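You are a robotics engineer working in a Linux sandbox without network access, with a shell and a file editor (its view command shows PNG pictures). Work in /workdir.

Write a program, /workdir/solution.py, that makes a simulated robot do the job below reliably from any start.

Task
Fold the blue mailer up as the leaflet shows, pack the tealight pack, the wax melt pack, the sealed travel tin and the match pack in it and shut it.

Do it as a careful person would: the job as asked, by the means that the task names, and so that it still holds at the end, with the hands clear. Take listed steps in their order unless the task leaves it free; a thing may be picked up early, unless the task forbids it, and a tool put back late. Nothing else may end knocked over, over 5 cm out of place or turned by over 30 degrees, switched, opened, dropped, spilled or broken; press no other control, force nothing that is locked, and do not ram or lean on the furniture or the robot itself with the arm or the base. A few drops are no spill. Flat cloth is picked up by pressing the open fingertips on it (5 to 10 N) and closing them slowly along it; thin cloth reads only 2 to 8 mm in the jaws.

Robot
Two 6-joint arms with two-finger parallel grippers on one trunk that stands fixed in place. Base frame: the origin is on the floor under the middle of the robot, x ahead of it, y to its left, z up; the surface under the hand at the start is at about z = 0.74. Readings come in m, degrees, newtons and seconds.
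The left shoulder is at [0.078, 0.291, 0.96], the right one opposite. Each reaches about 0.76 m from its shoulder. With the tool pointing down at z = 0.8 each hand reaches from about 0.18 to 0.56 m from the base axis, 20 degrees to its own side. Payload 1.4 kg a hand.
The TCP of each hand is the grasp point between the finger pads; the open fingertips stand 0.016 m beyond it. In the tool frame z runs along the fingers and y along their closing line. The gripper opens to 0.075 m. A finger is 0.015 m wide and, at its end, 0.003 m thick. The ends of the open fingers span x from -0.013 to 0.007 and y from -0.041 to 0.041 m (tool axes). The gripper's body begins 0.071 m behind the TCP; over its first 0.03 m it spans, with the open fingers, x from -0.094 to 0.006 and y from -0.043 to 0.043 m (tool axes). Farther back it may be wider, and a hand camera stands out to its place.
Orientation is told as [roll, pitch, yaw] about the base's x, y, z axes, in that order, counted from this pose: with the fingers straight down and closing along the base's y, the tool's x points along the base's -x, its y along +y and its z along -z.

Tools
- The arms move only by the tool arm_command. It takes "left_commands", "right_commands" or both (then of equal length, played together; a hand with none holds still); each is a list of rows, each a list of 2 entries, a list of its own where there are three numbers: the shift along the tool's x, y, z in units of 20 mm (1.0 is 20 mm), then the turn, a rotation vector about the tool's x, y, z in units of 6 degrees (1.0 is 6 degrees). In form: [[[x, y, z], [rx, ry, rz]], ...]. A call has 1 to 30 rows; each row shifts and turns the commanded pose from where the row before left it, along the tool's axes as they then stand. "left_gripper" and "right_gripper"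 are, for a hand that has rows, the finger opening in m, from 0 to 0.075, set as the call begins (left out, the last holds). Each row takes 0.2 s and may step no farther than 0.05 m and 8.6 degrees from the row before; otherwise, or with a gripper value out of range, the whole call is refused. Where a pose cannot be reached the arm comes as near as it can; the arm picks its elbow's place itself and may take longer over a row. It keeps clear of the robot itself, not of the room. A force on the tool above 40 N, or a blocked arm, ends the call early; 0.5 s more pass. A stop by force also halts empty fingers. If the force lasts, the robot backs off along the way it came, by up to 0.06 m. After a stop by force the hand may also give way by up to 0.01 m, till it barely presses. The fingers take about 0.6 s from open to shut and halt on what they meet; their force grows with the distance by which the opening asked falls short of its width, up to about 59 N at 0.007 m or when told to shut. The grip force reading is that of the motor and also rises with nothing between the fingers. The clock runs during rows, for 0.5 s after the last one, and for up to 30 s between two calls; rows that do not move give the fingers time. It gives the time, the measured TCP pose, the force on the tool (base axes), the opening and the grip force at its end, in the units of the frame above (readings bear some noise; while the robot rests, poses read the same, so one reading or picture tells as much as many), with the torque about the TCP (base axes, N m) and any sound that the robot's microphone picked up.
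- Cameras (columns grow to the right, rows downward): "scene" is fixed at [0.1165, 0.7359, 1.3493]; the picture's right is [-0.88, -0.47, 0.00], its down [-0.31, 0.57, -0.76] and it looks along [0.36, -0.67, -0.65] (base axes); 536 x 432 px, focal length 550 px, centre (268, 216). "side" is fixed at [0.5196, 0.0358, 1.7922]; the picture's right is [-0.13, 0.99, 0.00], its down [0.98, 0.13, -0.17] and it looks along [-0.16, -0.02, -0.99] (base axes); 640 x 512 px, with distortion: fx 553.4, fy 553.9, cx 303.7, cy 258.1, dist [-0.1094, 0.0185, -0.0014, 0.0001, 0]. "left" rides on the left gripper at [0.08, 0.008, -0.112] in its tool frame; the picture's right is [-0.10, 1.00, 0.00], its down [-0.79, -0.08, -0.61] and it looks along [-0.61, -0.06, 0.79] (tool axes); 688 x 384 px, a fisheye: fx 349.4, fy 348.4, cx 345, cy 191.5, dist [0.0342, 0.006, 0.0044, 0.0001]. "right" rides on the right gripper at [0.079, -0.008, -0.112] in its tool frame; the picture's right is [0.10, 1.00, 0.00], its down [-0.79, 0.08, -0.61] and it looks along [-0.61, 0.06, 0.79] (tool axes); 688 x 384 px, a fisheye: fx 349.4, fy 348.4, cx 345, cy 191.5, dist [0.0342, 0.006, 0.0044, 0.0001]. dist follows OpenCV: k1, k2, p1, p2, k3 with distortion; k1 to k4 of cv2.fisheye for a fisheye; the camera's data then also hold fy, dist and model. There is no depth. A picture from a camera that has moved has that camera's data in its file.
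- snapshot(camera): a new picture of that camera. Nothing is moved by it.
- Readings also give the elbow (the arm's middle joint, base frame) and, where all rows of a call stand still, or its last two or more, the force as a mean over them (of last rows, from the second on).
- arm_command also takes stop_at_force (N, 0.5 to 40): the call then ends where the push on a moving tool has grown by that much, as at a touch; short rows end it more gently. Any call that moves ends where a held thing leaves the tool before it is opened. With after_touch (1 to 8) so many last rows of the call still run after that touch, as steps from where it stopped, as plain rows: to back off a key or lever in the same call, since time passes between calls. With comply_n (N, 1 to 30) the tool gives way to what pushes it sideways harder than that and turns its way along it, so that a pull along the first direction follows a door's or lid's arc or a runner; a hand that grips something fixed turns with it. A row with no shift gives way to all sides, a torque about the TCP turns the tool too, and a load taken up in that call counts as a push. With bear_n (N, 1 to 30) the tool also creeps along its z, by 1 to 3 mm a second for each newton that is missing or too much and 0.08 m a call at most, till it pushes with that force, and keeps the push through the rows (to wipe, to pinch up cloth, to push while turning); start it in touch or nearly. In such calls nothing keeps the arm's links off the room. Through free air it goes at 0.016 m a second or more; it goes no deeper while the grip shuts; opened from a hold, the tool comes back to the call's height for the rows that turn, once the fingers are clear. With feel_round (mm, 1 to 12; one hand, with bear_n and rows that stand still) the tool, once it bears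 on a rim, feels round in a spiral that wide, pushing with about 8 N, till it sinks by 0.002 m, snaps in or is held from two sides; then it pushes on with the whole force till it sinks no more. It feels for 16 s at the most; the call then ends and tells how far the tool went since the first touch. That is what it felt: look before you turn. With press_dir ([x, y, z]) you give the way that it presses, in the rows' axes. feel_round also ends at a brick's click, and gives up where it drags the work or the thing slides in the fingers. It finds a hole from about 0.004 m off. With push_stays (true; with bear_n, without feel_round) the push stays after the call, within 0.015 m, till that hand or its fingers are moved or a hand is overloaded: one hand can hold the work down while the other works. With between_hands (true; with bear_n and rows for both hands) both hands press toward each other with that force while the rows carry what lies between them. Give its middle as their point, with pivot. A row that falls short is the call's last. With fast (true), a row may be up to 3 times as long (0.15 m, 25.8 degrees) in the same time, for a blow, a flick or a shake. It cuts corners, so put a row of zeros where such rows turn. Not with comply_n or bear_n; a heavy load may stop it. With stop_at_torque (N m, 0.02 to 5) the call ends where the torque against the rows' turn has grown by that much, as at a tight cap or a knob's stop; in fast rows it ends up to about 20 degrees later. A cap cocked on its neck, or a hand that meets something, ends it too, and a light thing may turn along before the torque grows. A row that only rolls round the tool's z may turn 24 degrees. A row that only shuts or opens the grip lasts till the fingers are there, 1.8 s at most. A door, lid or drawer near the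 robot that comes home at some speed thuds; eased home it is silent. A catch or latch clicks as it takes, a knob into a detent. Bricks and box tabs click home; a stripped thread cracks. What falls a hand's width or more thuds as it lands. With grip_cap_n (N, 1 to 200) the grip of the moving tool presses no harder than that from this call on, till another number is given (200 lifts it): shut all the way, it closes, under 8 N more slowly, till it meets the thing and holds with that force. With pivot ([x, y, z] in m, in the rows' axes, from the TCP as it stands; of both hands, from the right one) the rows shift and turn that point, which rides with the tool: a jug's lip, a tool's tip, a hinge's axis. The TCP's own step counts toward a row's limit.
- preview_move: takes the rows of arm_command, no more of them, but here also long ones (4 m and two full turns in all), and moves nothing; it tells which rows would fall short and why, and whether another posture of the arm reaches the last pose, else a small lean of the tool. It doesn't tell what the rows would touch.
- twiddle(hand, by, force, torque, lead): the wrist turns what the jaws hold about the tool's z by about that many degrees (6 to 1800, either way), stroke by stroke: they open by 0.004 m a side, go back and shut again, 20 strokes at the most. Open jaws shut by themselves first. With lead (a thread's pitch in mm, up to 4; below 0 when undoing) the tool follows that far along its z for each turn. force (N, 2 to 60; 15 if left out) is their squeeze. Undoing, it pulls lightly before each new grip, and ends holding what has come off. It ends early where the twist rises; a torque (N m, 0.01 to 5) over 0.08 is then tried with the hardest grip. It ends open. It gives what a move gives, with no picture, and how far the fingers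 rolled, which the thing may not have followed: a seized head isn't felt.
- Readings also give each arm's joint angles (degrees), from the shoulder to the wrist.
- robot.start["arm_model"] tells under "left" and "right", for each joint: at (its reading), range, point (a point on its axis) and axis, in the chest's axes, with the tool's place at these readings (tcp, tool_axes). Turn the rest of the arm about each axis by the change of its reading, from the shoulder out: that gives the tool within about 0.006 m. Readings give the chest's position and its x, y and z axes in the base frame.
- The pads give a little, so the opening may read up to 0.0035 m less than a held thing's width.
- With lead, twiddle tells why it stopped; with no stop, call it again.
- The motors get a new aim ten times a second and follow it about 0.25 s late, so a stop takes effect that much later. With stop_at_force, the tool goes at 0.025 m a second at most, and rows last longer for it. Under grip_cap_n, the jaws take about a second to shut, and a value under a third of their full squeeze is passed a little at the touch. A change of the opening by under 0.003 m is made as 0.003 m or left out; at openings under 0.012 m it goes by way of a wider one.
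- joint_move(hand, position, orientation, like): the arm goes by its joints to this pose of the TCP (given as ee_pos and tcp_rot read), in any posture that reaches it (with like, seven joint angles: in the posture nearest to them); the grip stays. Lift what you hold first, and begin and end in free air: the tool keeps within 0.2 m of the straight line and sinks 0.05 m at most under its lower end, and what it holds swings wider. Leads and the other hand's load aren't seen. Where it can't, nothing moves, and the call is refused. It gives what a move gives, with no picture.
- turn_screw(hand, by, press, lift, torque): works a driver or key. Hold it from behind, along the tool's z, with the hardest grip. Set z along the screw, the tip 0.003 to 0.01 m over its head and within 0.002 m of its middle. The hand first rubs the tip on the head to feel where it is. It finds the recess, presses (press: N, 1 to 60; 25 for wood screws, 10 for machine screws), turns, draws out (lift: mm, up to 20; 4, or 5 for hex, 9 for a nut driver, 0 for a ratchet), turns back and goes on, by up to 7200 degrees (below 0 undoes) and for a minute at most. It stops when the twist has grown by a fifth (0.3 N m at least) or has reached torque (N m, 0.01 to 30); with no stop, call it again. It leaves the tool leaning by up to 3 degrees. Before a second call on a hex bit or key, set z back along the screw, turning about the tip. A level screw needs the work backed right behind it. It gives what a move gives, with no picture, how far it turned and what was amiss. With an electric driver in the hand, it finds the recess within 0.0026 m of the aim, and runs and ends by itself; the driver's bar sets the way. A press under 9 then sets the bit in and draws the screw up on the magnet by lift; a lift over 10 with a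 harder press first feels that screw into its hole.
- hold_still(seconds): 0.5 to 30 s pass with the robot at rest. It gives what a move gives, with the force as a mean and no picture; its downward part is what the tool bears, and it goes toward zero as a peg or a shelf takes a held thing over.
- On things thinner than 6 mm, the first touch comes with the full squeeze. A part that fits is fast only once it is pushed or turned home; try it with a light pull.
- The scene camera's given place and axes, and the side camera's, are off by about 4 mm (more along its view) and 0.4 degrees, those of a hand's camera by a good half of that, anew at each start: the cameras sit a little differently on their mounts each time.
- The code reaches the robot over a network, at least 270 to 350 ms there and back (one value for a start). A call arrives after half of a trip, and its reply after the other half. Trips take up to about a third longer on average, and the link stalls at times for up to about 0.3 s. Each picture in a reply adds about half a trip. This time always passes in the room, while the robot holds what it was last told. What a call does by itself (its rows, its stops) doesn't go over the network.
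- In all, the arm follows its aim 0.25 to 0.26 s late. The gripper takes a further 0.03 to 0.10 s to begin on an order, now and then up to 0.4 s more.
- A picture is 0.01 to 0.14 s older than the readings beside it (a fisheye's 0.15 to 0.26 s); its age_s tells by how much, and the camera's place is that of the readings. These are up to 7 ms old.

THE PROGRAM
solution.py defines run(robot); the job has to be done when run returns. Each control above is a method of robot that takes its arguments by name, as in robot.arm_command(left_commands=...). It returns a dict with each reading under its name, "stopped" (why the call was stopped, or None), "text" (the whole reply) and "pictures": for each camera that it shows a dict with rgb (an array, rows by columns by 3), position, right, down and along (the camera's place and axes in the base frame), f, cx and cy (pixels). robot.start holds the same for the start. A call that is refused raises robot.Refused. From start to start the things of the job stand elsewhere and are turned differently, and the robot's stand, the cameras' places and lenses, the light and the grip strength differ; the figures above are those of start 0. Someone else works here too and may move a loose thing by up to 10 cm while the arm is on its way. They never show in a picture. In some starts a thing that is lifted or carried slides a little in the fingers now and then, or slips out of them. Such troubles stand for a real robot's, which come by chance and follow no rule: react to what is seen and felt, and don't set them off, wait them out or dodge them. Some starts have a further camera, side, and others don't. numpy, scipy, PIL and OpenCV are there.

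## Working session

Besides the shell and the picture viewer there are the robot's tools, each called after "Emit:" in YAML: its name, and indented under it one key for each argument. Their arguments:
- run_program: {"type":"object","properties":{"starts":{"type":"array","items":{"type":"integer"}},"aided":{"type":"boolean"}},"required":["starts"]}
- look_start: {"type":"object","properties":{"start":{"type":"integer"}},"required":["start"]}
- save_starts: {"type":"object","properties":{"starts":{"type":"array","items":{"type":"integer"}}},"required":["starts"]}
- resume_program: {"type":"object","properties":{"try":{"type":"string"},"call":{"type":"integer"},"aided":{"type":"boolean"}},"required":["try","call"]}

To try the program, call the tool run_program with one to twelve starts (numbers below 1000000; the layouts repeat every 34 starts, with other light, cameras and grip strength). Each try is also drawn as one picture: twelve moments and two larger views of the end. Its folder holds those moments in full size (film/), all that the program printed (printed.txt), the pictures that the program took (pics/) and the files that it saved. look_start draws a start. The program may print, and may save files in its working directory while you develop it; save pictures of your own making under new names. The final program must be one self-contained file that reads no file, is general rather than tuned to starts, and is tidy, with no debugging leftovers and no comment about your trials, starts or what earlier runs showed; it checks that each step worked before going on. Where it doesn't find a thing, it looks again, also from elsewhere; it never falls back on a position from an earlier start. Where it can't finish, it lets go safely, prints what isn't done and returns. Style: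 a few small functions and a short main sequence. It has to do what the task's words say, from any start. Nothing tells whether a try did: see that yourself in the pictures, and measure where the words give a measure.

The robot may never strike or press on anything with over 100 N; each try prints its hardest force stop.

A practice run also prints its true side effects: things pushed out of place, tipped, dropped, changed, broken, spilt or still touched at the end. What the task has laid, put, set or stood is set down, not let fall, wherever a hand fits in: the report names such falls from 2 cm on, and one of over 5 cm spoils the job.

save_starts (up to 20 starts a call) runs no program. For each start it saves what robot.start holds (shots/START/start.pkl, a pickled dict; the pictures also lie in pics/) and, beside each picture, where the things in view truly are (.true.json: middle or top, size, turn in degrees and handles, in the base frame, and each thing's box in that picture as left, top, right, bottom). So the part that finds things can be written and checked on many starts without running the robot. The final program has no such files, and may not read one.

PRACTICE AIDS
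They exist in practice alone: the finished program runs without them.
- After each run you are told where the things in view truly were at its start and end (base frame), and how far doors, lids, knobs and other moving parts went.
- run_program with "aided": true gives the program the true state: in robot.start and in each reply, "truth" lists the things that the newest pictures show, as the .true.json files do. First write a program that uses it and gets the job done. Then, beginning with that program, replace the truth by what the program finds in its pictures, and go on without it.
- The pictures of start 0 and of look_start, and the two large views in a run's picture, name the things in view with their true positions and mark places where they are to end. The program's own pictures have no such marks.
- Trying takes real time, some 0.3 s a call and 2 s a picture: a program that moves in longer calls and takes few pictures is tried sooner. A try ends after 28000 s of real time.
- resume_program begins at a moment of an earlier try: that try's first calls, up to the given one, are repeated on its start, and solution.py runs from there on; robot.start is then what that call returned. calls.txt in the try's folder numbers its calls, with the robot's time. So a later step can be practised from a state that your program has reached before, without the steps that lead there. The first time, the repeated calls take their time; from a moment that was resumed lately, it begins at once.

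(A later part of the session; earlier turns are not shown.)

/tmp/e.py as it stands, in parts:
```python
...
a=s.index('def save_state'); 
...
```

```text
truly, parts that move: blue mailer right front ear turns from 90 (shut) to 0 (open) degrees: -0 at the start, -23.9 to 166.4 on the way, 89.5 at the end; blue mailer right wall top turns from 90 (shut) to 0 (open) degrees: 0 at the start, 0 to 99.1 on the way, 81.9 at the end; blue mailer right inner wall turns from 90 (shut) to 0 (open) degrees: 0 at the start, 0 to 110.9 on the way, 97.3 at the end; blue mailer right outer wall turns from 90 (shut) to 0 (open) degrees: -0 at the start, -0 to 90.6 on the way, 89.6 at the end; blue mailer front wall turns from 90 (shut) to 0 (open) degrees: 0 at the start, 0 to 145.3 on the way, 90.7 at the end; blue mailer right back ear turns from 90 (shut) to 0 (open) degrees: 0 at the start, -51.1 to 172 on the way, 89.5 at the end; blue mailer back wall turns from 90 (shut) to 0 (open) degrees: -0 at the start, -0 to 152.7 on the way, 89.8 at the end; blue mailer left front ear turns from 90 (shut) to 0 (open) degrees: -0 at the start, -23.9 to 166.5 on the way, 89.5 at the end
retry at 895 c497: the lid does not stay shut
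Traceback (most recent call last):
  File "solution.py", line 1788, in dev_run
    attempt(job, step) if DEV.retry else step(job)
    ~~~~~~~^^^^^^^^^^^
  File "solution.py", line 1655, in attempt
    regain(job, before)
    ~~~~~~^^^^^^^^^^^^^
  File "solution.py", line 1645, in regain
    seek_items(job, [name for name in ITEMS if name not in job.packed])
    ~~~~~~~~~~^^^^^^^^^^^^^^^^^^^^^^^^^^^^^^^^^^^^^^^^^^^^^^^^^^^^^^^^^
  File "solution.py", line 910, in seek_items
    if job.clearances(goals.values()).min() < 0.025:
       ~~~~~~~~~~~~~~^^^^^^^^^^^^^^^^
  File "solution.py", line 852, in clearances
    local = np.array([apply(np.linalg.inv(T), points) for T in poses])[:, :, None]
            ~~~~~~~~~~~~~~~~~~~~~~~~~~~~~~~~~~~~~~~~~~~~~~~~~~~~~~~~~~^^^^^^^^^^^^
IndexError: too many indices for array: array is 1-dimensional, but 2 were indexed

start 10: the program ran to its end; ended at 869 s after 504 calls; force stops 0; side effects: none; picture: runs/061_start10/film.png
truly, at the start (base frame, m): blue mailer middle [0.482, 0.005, 0.741], turned -178.0 degrees; tealight pack middle [0.348, 0.245, 0.749], turned 92.0 degrees; blue mailer inside top [0.483, 0.001, 0.743], turned -178.0 degrees; wax melt pack middle [0.483, 0.232, 0.749], turned -18.0 degrees; sealed travel tin middle [0.334, -0.394, 0.75], turned 42.0 degrees; match pack middle [0.428, -0.357, 0.748], turned 165.0 degrees; blue mailer right front ear middle [0.363, 0.087, 0.741], turned to -0.0 degrees (shut 90.0, open 0.0); blue mailer right wall top middle [0.328, -0.001, 0.741], turned to 0.0 degrees (shut 90.0, open 0.0); blue mailer right inner wall middle [0.296, -0.002, 0.741], turned to 0.0 degrees (shut 90.0, open 0.0); blue mailer right outer wall middle [0.36, 0.0, 0.741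], turned to -0.0 degrees (shut 90.0, open 0.0); blue mailer right lid wing middle [0.386, -0.175, 0.741], turned to 0.0 degrees (shut 90.0, open 0.0); blue mailer right back ear middle [0.37, -0.086, 0.741], turned to 0.0 degrees (shut 90.0, open 0.0); blue mailer front wall middle [0.479, 0.093, 0.741], turned to 0.0 degrees (shut 90.0, open 0.0); blue mailer lid middle [0.49, -0.169, 0.741], turned to -0.0 degrees (shut 90.0, open 0.0); blue mailer back wall middle [0.486, -0.083, 0.741], turned to -0.0 degrees (shut 90.0, open 0.0); blue mailer tuck flap middle [0.493, -0.252, 0.741], turned to -0.0 degrees (shut 90.0, open 0.0)
truly, at the end (base frame, m): blue mailer left wall top middle [0.413, 0.096, 0.8], turned to 80.0 degrees (shut 90.0, open 0.0); blue mailer right wall top middle [0.406, -0.085, 0.8], turned to 81.4 degrees (shut 90.0, open 0.0); blue mailer left outer wall middle [0.413, 0.099, 0.771], turned to 89.6 degrees (shut 90.0, open 0.0); blue mailer right outer wall middle [0.406, -0.088, 0.771], turned to 89.6 degrees (shut 90.0, open 0.0); blue votive cup middle [0.39, -0.56, 0.766], turned -90.0 degrees; blue mailer left inner wall middle [0.413, 0.092, 0.772], turned to 99.2 degrees (shut 90.0, open 0.0); blue mailer right inner wall middle [0.406, -0.081, 0.772], turned to 97.8 degrees (shut 90.0, open 0.0); blue mailer right lid wing middle [0.406, -0.076, 0.776], turned to 92.1 degrees (shut 90.0, open 0.0); white votive cup middle [0.49, -0.56, 0.766], turned -90.0 degrees; blue mailer front wall middle [0.35, 0.008, 0.77], turned to 89.1 degrees (shut 90.0, open 0.0); blue mailer tuck flap middle [0.353, 0.008, 0.769], turned to 88.6 degrees (shut 90.0, open 0.0); blue mailer lid middle [0.41, 0.006, 0.797], turned to 91.0 degrees (shut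 90.0, open 0.0); green votive cup middle [0.39, -0.66, 0.766], turned -90.0 degrees; blue mailer back wall middle [0.468, 0.003, 0.771], turned to 91.3 degrees (shut 90.0, open 0.0); red votive cup middle [0.49, -0.66, 0.766], turned -90.0 degrees
truly, parts that move: blue mailer right front ear turns from 90 (shut) to 0 (open) degrees: -0 at the start, -20.6 to 165.7 on the way, 89.5 at the end; blue mailer right wall top turns from 90 (shut) to 0 (open) degrees: 0 at the start, 0 to 98.9 on the way, 81.4 at the end; blue mailer right inner wall turns from 90 (shut) to 0 (open) degrees: 0 at the start, 0 to 110.3 on the way, 97.8 at the end; blue mailer right outer wall turns from 90 (shut) to 0 (open) degrees: -0 at the start, -0 to 90.6 on the way, 89.6 at the end; blue mailer right lid wing turns from 90 (shut) to 0 (open) degrees: 0 at the start, -0.5 to 172 on the way, 92.1 at the end; blue mailer right back ear turns from 90 (shut) to 0 (open) degrees: 0 at the start, -54.9 to 172 on the way, 89.6 at the end; blue mailer front wall turns from 90 (shut) to 0 (open) degrees: 0 at the start, 0 to 144 on the way, 89.1 at the end; blue mailer lid turns from 90 (shut) to 0 (open) degrees: -0 at the start, -18 to 91 on the way, 91 at the end
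END 864.1

start 18: the program ran to its end; ended at 930 s after 526 calls; force stops 0; side effects: none; picture: runs/061_start18/film.png
truly, at the start (base frame, m): blue mailer middle [0.344, 0.045, 0.741], turned 42.0 degrees; tealight pack middle [0.3, 0.426, 0.749], turned 59.0 degrees; blue mailer inside top [0.342, 0.048, 0.743], turned 42.0 degrees; wax melt pack middle [0.381, 0.293, 0.749], turned -101.0 degrees; sealed travel tin middle [0.248, -0.209, 0.75], turned -7.0 degrees; match pack middle [0.459, -0.222, 0.748], turned -156.0 degrees; blue mailer right back ear middle [0.373, 0.187, 0.741], turned to 0.0 degrees (shut 90.0, open 0.0); blue mailer right lid wing middle [0.304, 0.245, 0.741], turned to 0.0 degrees (shut 90.0, open 0.0); blue mailer back wall middle [0.286, 0.111, 0.741], turned to -0.0 degrees (shut 90.0, open 0.0); blue mailer right outer wall middle [0.436, 0.127, 0.741], turned to -0.0 degrees (shut 90.0, open 0.0); blue mailer right wall top middle [0.46, 0.149, 0.741], turned to 0.0 degrees (shut 90.0, open 0.0); blue mailer lid middle [0.228, 0.175, 0.741], turned to -0.0 degrees (shut 90.0, open 0.0); blue mailer left outer wall middle [0.253, -0.037, 0.741], turned to -0.0 degrees (shut 90.0, open 0.0); blue mailer left wall top middle [0.229, -0.058, 0.741], turned to 0.0 degrees (shut 90.0, open 0.0); blue mailer left front ear middle [0.316, -0.097, 0.741], turned to -0.0 degrees (shut 90.0, open 0.0); blue mailer left inner wall middle [0.205, -0.079, 0.741], turned to 0.0 degrees (shut 90.0, open 0.0)
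truly, at the end (base frame, m): blue mailer middle [0.411, 0.008, 0.741], turned -92.0 degrees; blue votive cup middle [0.29, -0.46, 0.766], turned -90.0 degrees; white votive cup middle [0.39, -0.46, 0.766], turned -90.0 degrees; green votive cup middle [0.29, -0.56, 0.766], turned -90.0 degrees; blue mailer left wall top middle [0.415, 0.098, 0.8], turned to 80.6 degrees (shut 90.0, open 0.0); blue mailer right wall top middle [0.408, -0.082, 0.8], turned to 81.4 degrees (shut 90.0, open 0.0); red votive cup middle [0.39, -0.56, 0.766], turned -90.0 degrees; blue mailer left outer wall middle [0.415, 0.101, 0.771], turned to 89.6 degrees (shut 90.0, open 0.0); blue mailer right outer wall middle [0.408, -0.085, 0.771], turned to 89.6 degrees (shut 90.0, open 0.0); blue mailer left inner wall middle [0.414, 0.094, 0.772], turned to 98.6 degrees (shut 90.0, open 0.0); blue mailer right inner wall middle [0.408, -0.078, 0.772], turned to 97.8 degrees (shut 90.0, open 0.0); blue mailer right lid wing middle [0.408, -0.074, 0.776], turned to 91.1 degrees (shut 90.0, open 0.0); blue mailer front wall middle [0.352, 0.01, 0.77], turned to 89.1 degrees (shut 90.0, open 0.0); blue mailer tuck flap middle [0.355, 0.01, 0.769], turned to 88.5 degrees (shut 90.0, open 0.0); blue mailer lid middle [0.411, 0.008, 0.797], turned to 91.0 degrees (shut 90.0, open 0.0); blue mailer back wall middle [0.469, 0.006, 0.771], turned to 91.3 degrees (shut 90.0, open 0.0)
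truly, parts that move: blue mailer right back ear turns from 90 (shut) to 0 (open) degrees: 0 at the start, -44.3 to 172 on the way, 89.5 at the end; blue mailer right lid wing turns from 90 (shut) to 0 (open) degrees: 0 at the start, 0 to 172 on the way, 91.1 at the end; blue mailer back wall turns from 90 (shut) to 0 (open) degrees: -0 at the start, -0 to 150.8 on the way, 91.3 at the end; blue mailer right outer wall turns from 90 (shut) to 0 (open) degrees: -0 at the start, -0 to 90.6 on the way, 89.6 at the end; blue mailer right wall top turns from 90 (shut) to 0 (open) degrees: 0 at the start, 0 to 98.7 on the way, 81.4 at the end; blue mailer lid turns from 90 (shut) to 0 (open) degrees: -0 at the start, -13.4 to 91.1 on the way, 91 at the end; blue mailer left outer wall turns from 90 (shut) to 0 (open) degrees: -0 at the start, -0 to 90.6 on the way, 89.6 at the end; blue mailer left wall top turns from 90 (shut) to 0 (open) degrees: 0 at the start, 0 to 99.1 on the way, 80.6 at the end
END 923.5

start 26: the program ran to its end; ended at 858 s after 455 calls; force stops 0; side effects: none; picture: runs/061_start26/film.png
truly, at the start (base frame, m): blue mailer middle [0.469, -0.128, 0.741], turned -142.0 degrees; tealight pack middle [0.427, 0.141, 0.749], turned -77.0 degrees; blue mailer inside top [0.471, -0.131, 0.743], turned -142.0 degrees; wax melt pack middle [0.62, 0.143, 0.749], turned -128.0 degrees; sealed travel tin middle [0.395, -0.505, 0.75], turned -86.0 degrees; match pack middle [0.541, -0.435, 0.748], turned -177.0 degrees; blue mailer right inner wall middle [0.321, -0.242, 0.741], turned to 0.0 degrees (shut 90.0, open 0.0); blue mailer right back ear middle [0.43, -0.267, 0.741], turned to 0.0 degrees (shut 90.0, open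 0.0); blue mailer right wall top middle [0.346, -0.223, 0.741], turned to 0.0 degrees (shut 90.0, open 0.0); blue mailer right outer wall middle [0.372, -0.203, 0.741], turned to -0.0 degrees (shut 90.0, open 0.0); blue mailer right lid wing middle [0.494, -0.33, 0.741], turned to 0.0 degrees (shut 90.0, open 0.0); blue mailer right front ear middle [0.324, -0.13, 0.741], turned to -0.0 degrees (shut 90.0, open 0.0); blue mailer back wall middle [0.523, -0.198, 0.741], turned to -0.0 degrees (shut 90.0, open 0.0); blue mailer lid middle [0.575, -0.266, 0.741], turned to -0.0 degrees (shut 90.0, open 0.0); blue mailer tuck flap middle [0.626, -0.332, 0.741], turned to -0.0 degrees (shut 90.0, open 0.0); blue mailer front wall middle [0.415, -0.059, 0.741], turned to 0.0 degrees (shut 90.0, open 0.0)
truly, at the end (base frame, m): blue mailer middle [0.405, -0.002, 0.742], turned -89.0 degrees; tealight pack middle [0.318, 0.306, 0.749], turned 0.0 degrees; blue mailer inside top [0.409, -0.002, 0.743], turned -89.0 degrees; wax melt pack middle [0.435, 0.306, 0.749], turned 180.0 degrees; sealed travel tin middle [0.395, -0.505, 0.75], turned -86.0 degrees; match pack middle [0.541, -0.435, 0.748], turned -177.0 degrees; blue mailer left inner wall middle [0.4, 0.184, 0.742], turned to -0.0 degrees (shut 90.0, open 0.0); blue mailer right inner wall middle [0.41, -0.189, 0.742], turned to 0.0 degrees (shut 90.0, open 0.0); blue mailer right front ear middle [0.342, -0.12, 0.768], turned to -1.1 degrees (shut 90.0, open 0.0); blue mailer left front ear middle [0.336, 0.112, 0.768], turned to -1.0 degrees (shut 90.0, open 0.0); blue mailer left wall top middle [0.401, 0.152, 0.742], turned to 0.0 degrees (shut 90.0, open 0.0); blue mailer right wall top middle [0.409,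 -0.157, 0.742], turned to -0.0 degrees (shut 90.0, open 0.0); blue mailer left outer wall middle [0.402, 0.12, 0.741], turned to -0.0 degrees (shut 90.0, open 0.0); blue mailer right outer wall middle [0.408, -0.125, 0.742], turned to 0.1 degrees (shut 90.0, open 0.0); blue mailer left lid wing middle [0.492, 0.103, 0.828], turned to -1.2 degrees (shut 90.0, open 0.0); blue mailer right lid wing middle [0.497, -0.103, 0.828], turned to -1.1 degrees (shut 90.0, open 0.0)
truly, parts that move: blue mailer right inner wall turns from 90 (shut) to 0 (open) degrees: 0 at the start, 0 to 0 on the way, 0 at the end; blue mailer right back ear turns from 90 (shut) to 0 (open) degrees: 0 at the start, 0 to 0 on the way, 0 at the end; blue mailer right wall top turns from 90 (shut) to 0 (open) degrees: 0 at the start, -0.1 to 0 on the way, -0 at the end; blue mailer right outer wall turns from 90 (shut) to 0 (open) degrees: -0 at the start, -0.4 to 0.9 on the way, 0.1 at the end; blue mailer right lid wing turns from 90 (shut) to 0 (open) degrees: 0 at the start, -2.7 to 0 on the way, -1.1 at the end; blue mailer right front ear turns from 90 (shut) to 0 (open) degrees: -0 at the start, -4.8 to -0 on the way, -1.1 at the end; blue mailer back wall turns from 90 (shut) to 0 (open) degrees: -0 at the start, -0 to 75.7 on the way, 32.3 at the end; blue mailer lid turns from 90 (shut) to 0 (open) degrees: -0 at the start, -0 to 136.5 on the way, 76 at the end
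retry at 179 c99: the finger does not get down to the back wall
retry at 232 c128: the finger does not get down to the back wall
retry at 334 c178: the finger is not under the front wall
retry at 391 c207: the finger is not under the front wall
retry at 550 c294: an ear does not stay in
retry at 647 c344: an ear does not stay in
retry at 744 c394: an ear does not stay in
retry at 837 c443: an ear does not stay in
FAILED in fold_ears at 856.3 an ear does not stay in

start 0: the program ran to its end; ended at 861 s after 512 calls; force stops 0; side effects: none; picture: runs/061_start0/film.png
truly, at the start (base frame, m): blue mailer middle [0.363, 0.011, 0.741], turned -43.0 degrees; tealight pack middle [0.249, 0.328, 0.749], turned -103.0 degrees; blue mailer inside top [0.365, 0.014, 0.743], turned -43.0 degrees; wax melt pack middle [0.353, 0.337, 0.749], turned 24.0 degrees; sealed travel tin middle [0.365, -0.22, 0.75], turned 72.0 degrees; match pack middle [0.401, -0.306, 0.748], turned -26.0 degrees; blue mailer front wall middle [0.303, -0.053, 0.741], turned to 0.0 degrees (shut 90.0, open 0.0); blue mailer right front ear middle [0.389, -0.131, 0.741], turned to -0.0 degrees (shut 90.0, open 0.0); blue mailer right outer wall middle [0.452, -0.072, 0.741], turned to -0.0 degrees (shut 90.0, open 0.0); blue mailer left front ear middle [0.219, 0.027, 0.741], turned to -0.0 degrees (shut 90.0, open 0.0); blue mailer left back ear middle [0.337, 0.154, 0.741], turned to 0.0 degrees (shut 90.0, open 0.0); blue mailer left wall top middle [0.249, 0.117, 0.741], turned to 0.0 degrees (shut 90.0, open 0.0); blue mailer left inner wall middle [0.226, 0.139, 0.741], turned to 0.0 degrees (shut 90.0, open 0.0); blue mailer left outer wall middle [0.273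, 0.095, 0.741], turned to -0.0 degrees (shut 90.0, open 0.0); blue mailer right wall top middle [0.476, -0.094, 0.741], turned to 0.0 degrees (shut 90.0, open 0.0); blue mailer right inner wall middle [0.499, -0.116, 0.741], turned to 0.0 degrees (shut 90.0, open 0.0)
truly, at the end (base frame, m): blue votive cup middle [0.34, -0.46, 0.766], turned -90.0 degrees; white votive cup middle [0.44, -0.46, 0.766], turned -90.0 degrees; blue mailer left wall top middle [0.398, 0.09, 0.8], turned to 80.4 degrees (shut 90.0, open 0.0); green votive cup middle [0.34, -0.56, 0.766], turned -90.0 degrees; blue mailer right wall top middle [0.396, -0.09, 0.8], turned to 82.6 degrees (shut 90.0, open 0.0); blue mailer left outer wall middle [0.398, 0.094, 0.771], turned to 89.6 degrees (shut 90.0, open 0.0); blue mailer right outer wall middle [0.396, -0.093, 0.771], turned to 89.6 degrees (shut 90.0, open 0.0); blue mailer left inner wall middle [0.398, 0.086, 0.772], turned to 98.8 degrees (shut 90.0, open 0.0); blue mailer right inner wall middle [0.396, -0.086, 0.772], turned to 96.6 degrees (shut 90.0, open 0.0); red votive cup middle [0.44, -0.56, 0.766], turned -90.0 degrees; blue mailer front wall middle [0.337, 0.001, 0.77], turned to 89.1 degrees (shut 90.0, open 0.0); blue mailer tuck flap middle [0.34, 0.001, 0.769], turned to 88.6 degrees (shut 90.0, open 0.0); blue mailer lid middle [0.397, 0.0, 0.797], turned to 91.0 degrees (shut 90.0, open 0.0); blue mailer back wall middle [0.455, -0.001, 0.771], turned to 91.3 degrees (shut 90.0, open 0.0)
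truly, parts that move: blue mailer front wall turns from 90 (shut) to 0 (open) degrees: 0 at the start, 0 to 147 on the way, 89.1 at the end; blue mailer right front ear turns from 90 (shut) to 0 (open) degrees: -0 at the start, -27.9 to 165.6 on the way, 89.5 at the end; blue mailer right outer wall turns from 90 (shut) to 0 (open) degrees: -0 at the start, -0 to 90.6 on the way, 89.6 at the end; blue mailer left front ear turns from 90 (shut) to 0 (open) degrees: -0 at the start, -27.9 to 166.2 on the way, 89.5 at the end; blue mailer left back ear turns from 90 (shut) to 0 (open) degrees: 0 at the start, -47.5 to 171.6 on the way, 89.5 at the end; blue mailer left wall top turns from 90 (shut) to 0 (open) degrees: 0 at the start, 0 to 99.1 on the way, 80.4 at the end; blue mailer left inner wall turns from 90 (shut) to 0 (open) degrees: 0 at the start, 0 to 111.5 on the way, 98.8 at the end; blue mailer left outer wall turns from 90 (shut) to 0 (open) degrees: -0 at the start, -0 to 90.6 on the way, 89.6 at the end
END 857.0

start 1: the program ran to its end; ended at 844 s after 484 calls; force stops 1, the hardest at 40 N; side effects: none; picture: runs/061_start1/film.png
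truly, at the start (base frame, m): blue mailer middle [0.404, 0.16, 0.741], turned 165.0 degrees; tealight pack middle [0.368, 0.424, 0.749], turned -6.0 degrees; blue mailer inside top [0.403, 0.156, 0.743], turned 165.0 degrees; wax melt pack middle [0.461, 0.346, 0.749], turned -92.0 degrees; sealed travel tin middle [0.395, -0.284, 0.75], turned 174.0 degrees; match pack middle [0.491, -0.186, 0.748], turned -36.0 degrees; blue mailer right front ear middle [0.315, 0.274, 0.741], turned to -0.0 degrees (shut 90.0, open 0.0); blue mailer front wall middle [0.427, 0.245, 0.741], turned to 0.0 degrees (shut 90.0, open 0.0); blue mailer right outer wall middle [0.286, 0.192, 0.741], turned to -0.0 degrees (shut 90.0, open 0.0); blue mailer right lid wing middle [0.258, 0.018, 0.741], turned to 0.0 degrees (shut 90.0, open 0.0); blue mailer right wall top middle [0.255, 0.201, 0.741], turned to 0.0 degrees (shut 90.0, open 0.0); blue mailer lid middle [0.358, -0.008, 0.741], turned to -0.0 degrees (shut 90.0, open 0.0); blue mailer tuck flap middle [0.337, -0.088, 0.741], turned to -0.0 degrees (shut 90.0, open 0.0); blue mailer right inner wall middle [0.224, 0.209, 0.741], turned to 0.0 degrees (shut 90.0, open 0.0); blue mailer left front ear middle [0.539, 0.213, 0.741], turned to -0.0 degrees (shut 90.0, open 0.0); blue mailer right back ear middle [0.27, 0.107, 0.741], turned to 0.0 degrees (shut 90.0, open 0.0)
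truly, at the end (base frame, m): blue mailer middle [0.606, 0.354, 0.764], turned -86.0 degrees; tealight pack middle [0.642, 0.388, 0.76], turned -86.0 degrees; blue mailer inside top [0.611, 0.354, 0.764], turned -86.0 degrees; wax melt pack middle [0.573, 0.455, 0.749], turned 1.0 degrees; sealed travel tin middle [0.428, -0.309, 0.75], turned 117.0 degrees; match pack middle [0.327, -0.308, 0.748], turned -1.0 degrees; blue votive cup middle [0.34, -0.46, 0.766], turned -90.0 degrees; white votive cup middle [0.44, -0.46, 0.766], turned -90.0 degrees; green votive cup middle [0.34, -0.56, 0.766], turned -90.0 degrees; red votive cup middle [0.44, -0.56, 0.766], turned -90.0 degrees; blue mailer front wall middle [0.563, 0.351, 0.814], turned to 89.4 degrees (shut 90.0, open 0.0); blue mailer right wall top middle [0.635, 0.265, 0.818], turned to 80.6 degrees (shut 90.0, open 0.0); blue mailer left wall top middle [0.623, 0.445, 0.818], turned to 82.6 degrees (shut 90.0, open 0.0); blue mailer right inner wall middle [0.624, 0.268, 0.792], turned to 98.6 degrees (shut 90.0, open 0.0); blue mailer left inner wall middle [0.612, 0.441, 0.792], turned to 96.6 degrees (shut 90.0, open 0.0); blue mailer right outer wall middle [0.624, 0.261, 0.791], turned to 89.6 degrees (shut 90.0, open 0.0)
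truly, parts that move: blue mailer right front ear turns from 90 (shut) to 0 (open) degrees: -0 at the start, -27.7 to 164.3 on the way, 89.5 at the end; blue mailer front wall turns from 90 (shut) to 0 (open) degrees: 0 at the start, 0 to 146.6 on the way, 89.4 at the end; blue mailer right outer wall turns from 90 (shut) to 0 (open) degrees: -0 at the start, -0 to 90.6 on the way, 89.6 at the end; blue mailer right lid wing turns from 90 (shut) to 0 (open) degrees: 0 at the start, 0 to 3.9 on the way, 1.4 at the end; blue mailer right wall top turns from 90 (shut) to 0 (open) degrees: 0 at the start, 0 to 99 on the way, 80.6 at the end; blue mailer lid turns from 90 (shut) to 0 (open) degrees: -0 at the start, -17.1 to 43.2 on the way, -3.4 at the end; blue mailer tuck flap turns from 90 (shut) to 0 (open) degrees: -0 at the start, -0 to 6.5 on the way, 0.6 at the end; blue mailer right inner wall turns from 90 (shut) to 0 (open) degrees: 0 at the start, 0 to 111 on the way, 98.6 at the end
retry at 598 c333: stopped in row 10 (left hand): the force on the tool passed its limit 
retry at 793 c444: a hand could not get to its place
retry at 836 c476: the right hand cannot reach that far
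FAILED in pack_items at 842.7 0.0751 is not a number from 0 to 0.075

start 2: the program ran to its end; ended at 422 s after 229 calls; force stops 0; side effects: none; picture: runs/061_start2/film.png
truly, at the start (base frame, m): blue mailer middle [0.312, -0.066, 0.741], turned -109.0 degrees; tealight pack middle [0.271, 0.24, 0.749], turned -80.0 degrees; blue mailer inside top [0.316, -0.067, 0.743], turned -109.0 degrees; wax melt pack middle [0.51, 0.255, 0.749], turned -25.0 degrees; sealed travel tin middle [0.273, -0.382, 0.75], turned -158.0 degrees; match pack middle [0.598, -0.283, 0.748], turned -77.0 degrees; blue mailer left wall top middle [0.362, 0.08, 0.741], turned to 0.0 degrees (shut 90.0, open 0.0); blue mailer left inner wall middle [0.372, 0.111, 0.741], turned to 0.0 degrees (shut 90.0, open 0.0); blue mailer left outer wall middle [0.351, 0.05, 0.741], turned to -0.0 degrees (shut 90.0, open 0.0); blue mailer left front ear middle [0.267, 0.072, 0.741], turned to -0.0 degrees (shut 90.0, open 0.0); blue mailer left back ear middle [0.431, 0.016, 0.741], turned to 0.0 degrees (shut 90.0, open 0.0); blue mailer front wall middle [0.229, -0.038, 0.741], turned to 0.0 degrees (shut 90.0, open 0.0); blue mailer right outer wall middle [0.272, -0.182, 0.741], turned to -0.0 degrees (shut 90.0, open 0.0); blue mailer right wall top middle [0.262, -0.213, 0.741], turned to 0.0 degrees (shut 90.0, open 0.0); blue mailer right back ear middle [0.357, -0.204, 0.741], turned to 0.0 degrees (shut 90.0, open 0.0); blue mailer back wall middle [0.395, -0.095, 0.741], turned to -0.0 degrees (shut 90.0, open 0.0)
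truly, at the end (base frame, m): blue mailer middle [0.384, 0.052, 0.741], turned -174.0 degrees; tealight pack middle [0.318, 0.301, 0.749], turned 0.0 degrees; blue mailer inside top [0.385, 0.048, 0.743], turned -174.0 degrees; wax melt pack middle [0.437, 0.302, 0.749], turned 0.0 degrees; sealed travel tin middle [0.273, -0.382, 0.75], turned -158.0 degrees; match pack middle [0.598, -0.283, 0.748], turned -77.0 degrees; blue mailer right front ear middle [0.26, 0.125, 0.742], turned to 0.0 degrees (shut 90.0, open 0.0); blue mailer front wall middle [0.375, 0.139, 0.742], turned to 0.3 degrees (shut 90.0, open 0.0); blue mailer right lid wing middle [0.292, -0.053, 0.822], turned to -1.4 degrees (shut 90.0, open 0.0); blue mailer tuck flap middle [0.393, -0.03, 0.9], turned to -28.5 degrees (shut 90.0, open 0.0); blue mailer lid middle [0.395, -0.042, 0.821], turned to 82.8 degrees (shut 90.0, open 0.0); blue mailer right back ear middle [0.278, -0.045, 0.753], turned to 0.1 degrees (shut 90.0, open 0.0); blue mailer left front ear middle [0.49, 0.15, 0.742], turned to 0.1 degrees (shut 90.0, open 0.0); blue votive cup middle [0.34, -0.61, 0.766], turned -90.0 degrees; blue mailer right outer wall middle [0.263, 0.038, 0.742], turned to 0.0 degrees (shut 90.0, open 0.0); blue mailer right wall top middle [0.23, 0.035, 0.742], turned to 0.2 degrees (shut 90.0, open 0.0)
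truly, parts that move: blue mailer left wall top turns from 90 (shut) to 0 (open) degrees: 0 at the start, 0 to 0 on the way, 0 at the end; blue mailer left inner wall turns from 90 (shut) to 0 (open) degrees: 0 at the start, 0 to 0 on the way, 0 at the end; blue mailer left outer wall turns from 90 (shut) to 0 (open) degrees: -0 at the start, -0 to -0 on the way, 0 at the end; blue mailer left front ear turns from 90 (shut) to 0 (open) degrees: -0 at the start, -0 to 0.2 on the way, 0.1 at the end; blue mailer left back ear turns from 90 (shut) to 0 (open) degrees: 0 at the start, 0 to 0 on the way, 0 at the end; blue mailer front wall turns from 90 (shut) to 0 (open) degrees: 0 at the start, 0 to 0.3 on the way, 0.3 at the end; blue mailer right outer wall turns from 90 (shut) to 0 (open) degrees: -0 at the start, -0 to 0.1 on the way, 0 at the end; blue mailer right wall top turns from 90 (shut) to 0 (open) degrees: 0 at the start, 0 to 0.2 on the way, 0.2 at the end
retry at 184 c101: the back wall does not stand
retry at 258 c142: the back wall does not stand
retry at 330 c180: the back wall does not stand
retry at 401 c217: the back wall does not stand
FAILED in raise_back at 419.8 the back wall does not stand

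start 5: the program ran to its end; ended at 840 s after 493 calls; force stops 0; side effects: none; picture: runs/061_start5/film.png
truly, at the start (base frame, m): blue mailer middle [0.448, 0.083, 0.741], turned -98.0 degrees; tealight pack middle [0.516, 0.393, 0.749], turned -166.0 degrees; blue mailer inside top [0.452, 0.082, 0.743], turned -98.0 degrees; wax melt pack middle [0.364, 0.372, 0.749], turned -122.0 degrees; sealed travel tin middle [0.518, -0.334, 0.75], turned -115.0 degrees; match pack middle [0.423, -0.184, 0.748], turned 142.0 degrees; blue mailer left front ear middle [0.378, 0.21, 0.741], turned to -0.0 degrees (shut 90.0, open 0.0); blue mailer front wall middle [0.361, 0.095, 0.741], turned to 0.0 degrees (shut 90.0, open 0.0); blue mailer left outer wall middle [0.465, 0.204, 0.741], turned to -0.0 degrees (shut 90.0, open 0.0); blue mailer left wall top middle [0.469, 0.236, 0.741], turned to 0.0 degrees (shut 90.0, open 0.0); blue mailer left inner wall middle [0.473, 0.268, 0.741], turned to 0.0 degrees (shut 90.0, open 0.0); blue votive cup middle [0.44, -0.46, 0.766], turned -90.0 degrees; blue mailer left back ear middle [0.55, 0.186, 0.741], turned to 0.0 degrees (shut 90.0, open 0.0); blue mailer right front ear middle [0.347, -0.02, 0.741], turned to -0.0 degrees (shut 90.0, open 0.0); green votive cup middle [0.44, -0.56, 0.766], turned -90.0 degrees; blue mailer back wall middle [0.536, 0.071, 0.741], turned to -0.0 degrees (shut 90.0, open 0.0)
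truly, at the end (base frame, m): tealight pack middle [0.379, 0.031, 0.752], turned 80.0 degrees; sealed travel tin middle [0.379, -0.039, 0.753], turned -58.0 degrees; blue votive cup middle [0.44, -0.46, 0.766], turned -90.0 degrees; blue mailer left wall top middle [0.408, 0.091, 0.8], turned to 80.4 degrees (shut 90.0, open 0.0); blue mailer right wall top middle [0.404, -0.089, 0.8], turned to 80.6 degrees (shut 90.0, open 0.0); blue mailer left outer wall middle [0.408, 0.095, 0.771], turned to 89.6 degrees (shut 90.0, open 0.0); blue mailer left lid wing middle [0.405, 0.082, 0.786], turned to 92.2 degrees (shut 90.0, open 0.0); blue mailer left inner wall middle [0.408, 0.088, 0.772], turned to 98.8 degrees (shut 90.0, open 0.0); blue mailer right outer wall middle [0.404, -0.092, 0.771], turned to 89.6 degrees (shut 90.0, open 0.0); blue mailer right lid wing middle [0.402, -0.08, 0.786], turned to 92.3 degrees (shut 90.0, open 0.0); blue mailer right inner wall middle [0.404, -0.085, 0.772], turned to 98.6 degrees (shut 90.0, open 0.0); green votive cup middle [0.44, -0.56, 0.766], turned -90.0 degrees; white votive cup middle [0.54, -0.46, 0.766], turned -90.0 degrees; blue mailer tuck flap middle [0.35, 0.002, 0.788], turned to 96.7 degrees (shut 90.0, open 0.0); blue mailer front wall middle [0.347, 0.002, 0.77], turned to 89.6 degrees (shut 90.0, open 0.0); blue mailer lid middle [0.407, 0.001, 0.807], turned to 81.8 degrees (shut 90.0, open 0.0)
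truly, parts that move: blue mailer left front ear turns from 90 (shut) to 0 (open) degrees: -0 at the start, -20.3 to 166.3 on the way, 89.5 at the end; blue mailer front wall turns from 90 (shut) to 0 (open) degrees: 0 at the start, 0 to 143.9 on the way, 89.6 at the end; blue mailer left outer wall turns from 90 (shut) to 0 (open) degrees: -0 at the start, -0 to 90.6 on the way, 89.6 at the end; blue mailer left wall top turns from 90 (shut) to 0 (open) degrees: 0 at the start, 0 to 99 on the way, 80.4 at the end; blue mailer left inner wall turns from 90 (shut) to 0 (open) degrees: 0 at the start, 0 to 110.5 on the way, 98.8 at the end; blue mailer left back ear turns from 90 (shut) to 0 (open) degrees: 0 at the start, -37.2 to 172 on the way, 89.5 at the end; blue mailer right front ear turns from 90 (shut) to 0 (open) degrees: -0 at the start, -20.3 to 166.3 on the way, 89.9 at the end; blue mailer back wall turns from 90 (shut) to 0 (open) degrees: -0 at the start, -0 to 149 on the way, 89.8 at the end
END 835.7

start 9: the program ran to its end; ended at 390 s after 214 calls; force stops 0; side effects: none; picture: runs/061_start9/film.png
truly, at the start (base frame, m): blue mailer middle [0.388, -0.082, 0.741], turned -102.0 degrees; tealight pack middle [0.548, 0.188, 0.749], turned -55.0 degrees; blue mailer inside top [0.392, -0.083, 0.743], turned -102.0 degrees; wax melt pack middle [0.518, 0.333, 0.749], turned -175.0 degrees; sealed travel tin middle [0.693, -0.228, 0.75], turned 172.0 degrees; match pack middle [0.526, -0.31, 0.748], turned 34.0 degrees; blue mailer right outer wall middle [0.361, -0.201, 0.741], turned to -0.0 degrees (shut 90.0, open 0.0); blue mailer right wall top middle [0.354, -0.233, 0.741], turned to 0.0 degrees (shut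 90.0, open 0.0); blue mailer right inner wall middle [0.347, -0.264, 0.741], turned to 0.0 degrees (shut 90.0, open 0.0); blue mailer right back ear middle [0.447, -0.214, 0.741], turned to 0.0 degrees (shut 90.0, open 0.0); blue mailer left front ear middle [0.328, 0.05, 0.741], turned to -0.0 degrees (shut 90.0, open 0.0); blue mailer right front ear middle [0.278, -0.176, 0.741], turned to -0.0 degrees (shut 90.0, open 0.0); blue mailer left inner wall middle [0.428, 0.101, 0.741], turned to 0.0 degrees (shut 90.0, open 0.0); blue mailer left wall top middle [0.421, 0.07, 0.741], turned to 0.0 degrees (shut 90.0, open 0.0); blue mailer left outer wall middle [0.414, 0.038, 0.741], turned to -0.0 degrees (shut 90.0, open 0.0); blue mailer back wall middle [0.474, -0.101, 0.741], turned to -0.0 degrees (shut 90.0, open 0.0)
truly, at the end (base frame, m): blue mailer middle [0.399, 0.058, 0.741], turned -174.0 degrees; tealight pack middle [0.399, 0.335, 0.749], turned 0.0 degrees; blue mailer inside top [0.399, 0.054, 0.743], turned -174.0 degrees; wax melt pack middle [0.518, 0.333, 0.749], turned -175.0 degrees; sealed travel tin middle [0.693, -0.228, 0.75], turned 172.0 degrees; match pack middle [0.526, -0.31, 0.748], turned 34.0 degrees; blue mailer right front ear middle [0.274, 0.132, 0.742], turned to 0.0 degrees (shut 90.0, open 0.0); blue votive cup middle [0.39, -0.51, 0.766], turned -90.0 degrees; blue mailer front wall middle [0.389, 0.145, 0.742], turned to 0.0 degrees (shut 90.0, open 0.0); blue mailer right lid wing middle [0.306, -0.049, 0.821], turned to -1.4 degrees (shut 90.0, open 0.0); white votive cup middle [0.49, -0.51, 0.766], turned -90.0 degrees; blue mailer tuck flap middle [0.408, -0.027, 0.899], turned to -25.7 degrees (shut 90.0, open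 0.0); blue mailer lid middle [0.409, -0.038, 0.819], turned to 83.0 degrees (shut 90.0, open 0.0); blue mailer left front ear middle [0.505, 0.157, 0.742], turned to 0.0 degrees (shut 90.0, open 0.0); blue mailer right outer wall middle [0.277, 0.045, 0.742], turned to 0.0 degrees (shut 90.0, open 0.0); blue mailer right back ear middle [0.293, -0.038, 0.752], turned to 0.1 degrees (shut 90.0, open 0.0)
truly, parts that move: blue mailer right outer wall turns from 90 (shut) to 0 (open) degrees: -0 at the start, -0 to 0.1 on the way, 0 at the end; blue mailer right wall top turns from 90 (shut) to 0 (open) degrees: 0 at the start, 0 to 0 on the way, -0 at the end; blue mailer right inner wall turns from 90 (shut) to 0 (open) degrees: 0 at the start, 0 to 0 on the way, 0 at the end; blue mailer right back ear turns from 90 (shut) to 0 (open) degrees: 0 at the start, 0 to 0.1 on the way, 0.1 at the end; blue mailer left front ear turns from 90 (shut) to 0 (open) degrees: -0 at the start, -0.2 to 0.1 on the way, 0 at the end; blue mailer right front ear turns from 90 (shut) to 0 (open) degrees: -0 at the start, -0 to -0 on the way, 0 at the end; blue mailer left inner wall turns from 90 (shut) to 0 (open) degrees: 0 at the start, 0 to 0 on the way, 0 at the end; blue mailer left wall top turns from 90 (shut) to 0 (open) degrees: 0 at the start, 0 to 0 on the way, 0 at the end
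retry at 162 c90: the back wall does not stand
retry at 230 c127: the back wall does not stand
retry at 299 c164: the back wall does not stand
retry at 369 c202: the back wall does not stand
FAILED in raise_back at 387.8 the back wall does not stand

start 14: the program ran to its end; ended at 863 s after 500 calls; force stops 0; side effects: none; picture: runs/061_start14/film.png
truly, at the start (base frame, m): blue mailer middle [0.435, -0.082, 0.741], turned 2.0 degrees; tealight pack middle [0.445, 0.307, 0.749], turned 145.0 degrees; blue mailer inside top [0.435, -0.078, 0.743], turned 2.0 degrees; wax melt pack middle [0.692, 0.286, 0.749], turned -147.0 degrees; sealed travel tin middle [0.583, -0.344, 0.75], turned 106.0 degrees; match pack middle [0.487, -0.296, 0.748], turned 131.0 degrees; blue votive cup middle [0.39, -0.51, 0.766], turned -90.0 degrees; green votive cup middle [0.39, -0.61, 0.766], turned -90.0 degrees; white votive cup middle [0.49, -0.51, 0.766], turned -90.0 degrees; red votive cup middle [0.49, -0.61, 0.766], turned -90.0 degrees; blue mailer left lid wing middle [0.325, 0.09, 0.741], turned to 0.0 degrees (shut 90.0, open 0.0); blue mailer left back ear middle [0.316, 0.001, 0.741], turned to 0.0 degrees (shut 90.0, open 0.0); blue mailer lid middle [0.429, 0.093, 0.741], turned to -0.0 degrees (shut 90.0, open 0.0); blue mailer left inner wall middle [0.249, -0.089, 0.741], turned to -0.0 degrees (shut 90.0, open 0.0); blue mailer left wall top middle [0.281, -0.088, 0.741], turned to -0.0 degrees (shut 90.0, open 0.0); blue mailer tuck flap middle [0.426, 0.175, 0.741], turned to -0.0 degrees (shut 90.0, open 0.0)
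truly, at the end (base frame, m): blue mailer middle [0.399, 0.0, 0.741], turned -92.0 degrees; blue votive cup middle [0.39, -0.51, 0.766], turned -90.0 degrees; blue mailer left wall top middle [0.401, 0.091, 0.8], turned to 80.4 degrees (shut 90.0, open 0.0); blue mailer right wall top middle [0.397, -0.09, 0.8], turned to 80.7 degrees (shut 90.0, open 0.0); blue mailer left outer wall middle [0.401, 0.094, 0.771], turned to 89.6 degrees (shut 90.0, open 0.0); blue mailer right outer wall middle [0.396, -0.093, 0.771], turned to 89.6 degrees (shut 90.0, open 0.0); blue mailer left inner wall middle [0.401, 0.087, 0.772], turned to 98.8 degrees (shut 90.0, open 0.0); blue mailer right inner wall middle [0.397, -0.086, 0.772], turned to 98.5 degrees (shut 90.0, open 0.0); blue mailer right lid wing middle [0.397, -0.081, 0.776], turned to 91.8 degrees (shut 90.0, open 0.0); white votive cup middle [0.49, -0.51, 0.766], turned -90.0 degrees; green votive cup middle [0.39, -0.61, 0.766], turned -90.0 degrees; blue mailer front wall middle [0.34, 0.002, 0.77], turned to 89.1 degrees (shut 90.0, open 0.0); blue mailer tuck flap middle [0.343, 0.002, 0.769], turned to 88.6 degrees (shut 90.0, open 0.0); blue mailer lid middle [0.399, 0.0, 0.797], turned to 91.0 degrees (shut 90.0, open 0.0); red votive cup middle [0.49, -0.61, 0.766], turned -90.0 degrees; blue mailer back wall middle [0.457, -0.001, 0.771], turned to 91.3 degrees (shut 90.0, open 0.0)
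truly, parts that move: blue mailer left lid wing turns from 90 (shut) to 0 (open) degrees: 0 at the start, -1.1 to 172 on the way, 92 at the end; blue mailer left back ear turns from 90 (shut) to 0 (open) degrees: 0 at the start, -46.4 to 172 on the way, 89.5 at the end; blue mailer lid turns from 90 (shut) to 0 (open) degrees: -0 at the start, -15.3 to 91 on the way, 91 at the end; blue mailer left inner wall turns from 90 (shut) to 0 (open) degrees: -0 at the start, -0 to 111.5 on the way, 98.8 at the end; blue mailer left wall top turns from 90 (shut) to 0 (open) degrees: -0 at the start, -0 to 99.1 on the way, 80.4 at the end; blue mailer tuck flap turns from 90 (shut) to 0 (open) degrees: -0 at the start, -0 to 121.1 on the way, 88.6 at the end; blue mailer left front ear turns from 90 (shut) to 0 (open) degrees: -0 at the start, -22.1 to 166 on the way, 89.5 at the end; blue mailer front wall turns from 90 (shut) to 0 (open) degrees: 0 at the start, 0 to 144.5 on the way, 89.1 at the end
END 858.3
```

```bash
cd /workdir; cp -r src old/src_061; for s in 26 2 9 16; do echo "--- $s"; grep -A14 -m1 'push_back_wall  ' runs/061_start$s/log.txt | sed -E 's/^ *([0-9]+)\.[0-9] //; s/  +/ /g; s/[a-z_]+\///' | cut -c1-150 | head -$([ $s = 16 ] && echo 5 || echo 7); done
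```

```text
--- 26
c95 push_back_wall | L -3 -25 4 e -3 -1 -0 F 1.1 1.7 -9.6 w0.0 | R 0 271 29 e 0 6 -4 F -0.1 -0.6 0.5 w0.0
c96 push_back_wall | L -4 -24 4 e -4 -0 -0 F 1.0 1.3 -10.7 w0.0 | R 4 83 108 e 4 1 9 F -0.2 -2.7 -1.4 w0.0
c97 push_back_wall | L -4 -25 4 e -4 -1 0 F 1.3 2.5 -12.5 w0.0 | R 10 84 63 e 10 14 16 F 0.9 -8.8 -4.5 w0.0
c98 push_back_wall | L -4 -25 4 e -4 -1 -0 F 1.3 2.5 -12.5 w0.0 | R 9 77 66 e 9 7 19 F 0.1 -6.4 -4.3 w0.0
c99 push_back_wall | L -4 -25 4 e -4 -1 -0 F 1.2 2.3 -12.5 w0.0 | R 9 75 66 e 9 5 19 F -0.3 -5.4 -4.2 w0.0
c99 !! WITHDRAW the finger does not get down to the back wall
c100 #41 PEEK failed at 392 76 193 err -3 -6 -0 back=0(76) lid=7(28)
--- 2
c88 push_back_wall | L -4 -22 4 e -4 2 0 F 1.0 -0.0 -8.7 w0.0 | R 0 268 30 e 0 3 -3 F 0.2 -0.4 0.1 w0.0
c89 push_back_wall | L -4 -23 5 e -4 1 1 F 1.0 0.8 -10.2 w0.0 | R 2 79 106 e 2 -0 7 F -0.0 -2.5 -1.4 w0.0
c90 push_back_wall | L -4 -22 5 e -4 2 1 F 1.3 1.4 -11.5 w0.0 | R 3 67 65 e 3 -3 18 F 0.5 -4.6 -3.7 w0.0
c91 sweep | L -4 -22 5 e -4 2 1 F 1.0 1.2 -12.0 w0.0 | R 4 57 66 e 4 1 17 F 0.8 -6.8 -5.1 w0.0
c91 felt back 98>95.9 T7.0
c92 sweep | L -4 -23 5 e -4 1 1 F 1.3 3.3 -15.7 w0.0 | R 6 39 68 e 6 -3 23 F 0.6 -9.3 -8.4 w0.0
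c92 felt back 116>111.0 T11.4
--- 9
c76 push_back_wall | L -2 -24 4 e -2 0 0 F 0.5 0.3 -9.0 w0.0 | R -1 269 27 e -1 4 -6 F 0.2 0.1 1.1 w0.0
c77 push_back_wall | L -2 -23 4 e -2 1 0 F 0.7 0.7 -10.1 w0.0 | R 1 81 104 e 1 1 5 F -0.1 -2.0 -0.9 w0.0
c78 push_back_wall | L -3 -23 4 e -3 1 0 F 0.8 1.4 -11.5 w0.0 | R 2 69 65 e 2 -2 18 F 0.7 -4.7 -3.8 w0.0
c79 sweep | L -3 -22 5 e -3 2 1 F 0.8 1.2 -11.7 w0.0 | R 3 57 65 e 3 1 17 F 0.4 -5.4 -4.6 w0.0
c79 felt back 98>96.1 T5.6
c80 sweep | L -3 -23 4 e -3 1 0 F 0.5 1.7 -14.1 w0.0 | R 5 43 67 e 5 2 22 F 0.3 -8.2 -8.1 w0.0
c80 felt back 116>107.4 T9.9
--- 16
c115 push_back_wall | L -2 -23 6 e -2 1 2 F 0.7 0.6 -9.4 w0.0 | R -1 268 28 e -1 3 -5 F 0.0 0.2 1.3 w0.0
c116 push_back_wall | L -3 -22 6 e -3 2 2 F 0.3 0.2 -10.5 w0.0 | R 2 82 103 e 2 1 4 F 0.0 -2.8 -0.8 w0.0
c117 push_back_wall | L -3 -22 6 e -3 2 2 F 0.5 0.8 -11.7 w0.0 | R 3 66 61 e 3 -4 14 F -0.0 -3.5 -2.5 w0.0
c118 sweep | L -3 -22 6 e -3 2 2 F 0.5 1.0 -12.3 w0.0 | R 3 50 60 e 3 -5 12 F -0.2 -2.7 -2.5 w0.0
c118 felt back 98>102.4 T3.1
```

```bash
cd /workdir; grep -A26 -m1 'push_back_wall  ' runs/061_start2/log.txt | sed -E 's/^ *([0-9]+)\.[0-9] //; s/  +/ /g; s/[a-z_]+\///' | cut -c1-150 | sed -n 8,27p; python3 - <<'E'
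import pickle,cv2,numpy as np
d=pickle.load(open('/workdir/runs/061_start26/log_041.pkl','rb'))
im=cv2.imdecode(d['pic']['rgb'],1)
cv2.imwrite('/workdir/view/a.png',cv2.resize(im[60:330,60:420],None,fx=3,fy=3,interpolation=cv2.INTER_CUBIC))
E
```

```text
c93 sweep | L -4 -23 5 e -4 1 1 F 1.4 4.3 -18.3 w0.0 | R 7 15 62 e 7 -14 25 F 0.6 -9.3 -11.5 w0.0
c93 felt back 134>129.9 T14.3
c94 sweep | L -4 -23 5 e -4 1 1 F 1.4 4.1 -17.5 w0.0 | R -4 -8 35 e -4 -28 8 F 0.5 -1.6 -9.1 w0.0
c94 felt back 150>157.0 T8.8
c96 push_back_wall | L -4 -22 5 e -4 2 1 F 1.1 -0.1 -9.3 w0.0 | R -1 198 67 e -1 -2 -3 F 0.1 1.5 0.9 w0.0
c97 let_go | L -0 -21 33 e -0 3 -1 F 0.3 -2.3 0.8 w0.0
c98 push_back_wall | L 28 -188 74 e -2 2 4 F 0.4 0.8 -1.3 w0.0
c101 #39 LOOK push_back_wall n167 ag0.93 at 378 52 186 err -7 0 0 back=55(25) lid=-9(82) tuck=1(-28) bearL=-10(0) bearR=-14(0) 0.7s
c101 !! WITHDRAW the back wall does not stand
c102 #40 PEEK failed at 378 52 186 err -7 0 0 back=55(25) lid=-9(82) tuck=1(-28) bearL=-10(0) bearR=-14(0)
c108 joint_move
c109 joint_move
c114 #44 LOOK regain n652 ag0.87 at 380 53 186 err -5 1 0 lid=-5(82) tuck=2(-28) bearR=-11(0) 3.1s
c115 fly | L -69 -236 174 e -3 0 -0 F 0.3 -0.3 0.5 w74.9 | R -128 319 174 e -0 -1 -1 F -0.1 0.3 0.6 w74.7
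c116 #45 ITEM seek_items | tealig 313 301 -1 err -5 -0 -1 | wax me 433 302 -1 err -4 0 -1
c117 #46 ITEM seek_items | sealed 271 -381 38 err -2 1 16 | match 595 -280 103 err -3 3 -0
c118 fly | L -71 -283 174 e -1 3 -1 F 0.1 -0.2 0.4 w74.9 | R -141 369 175 e 1 -0 0 F 0.1 0.2 -0.3 w74.7
c119 hover | L 1 -26 34 e 1 -2 0 F -0.1 1.2 -0.4 w0.0
c122 #49 LOOK hover n217 ag0.97 at 381 52 186 err -4 0 0 back=75(25) lid=-6(82) tuck=2(-28) 0.7s
c123 hold | L -1 -25 5 e -1 -1 1 F 0.8 1.9 -9.8 w0.0
```

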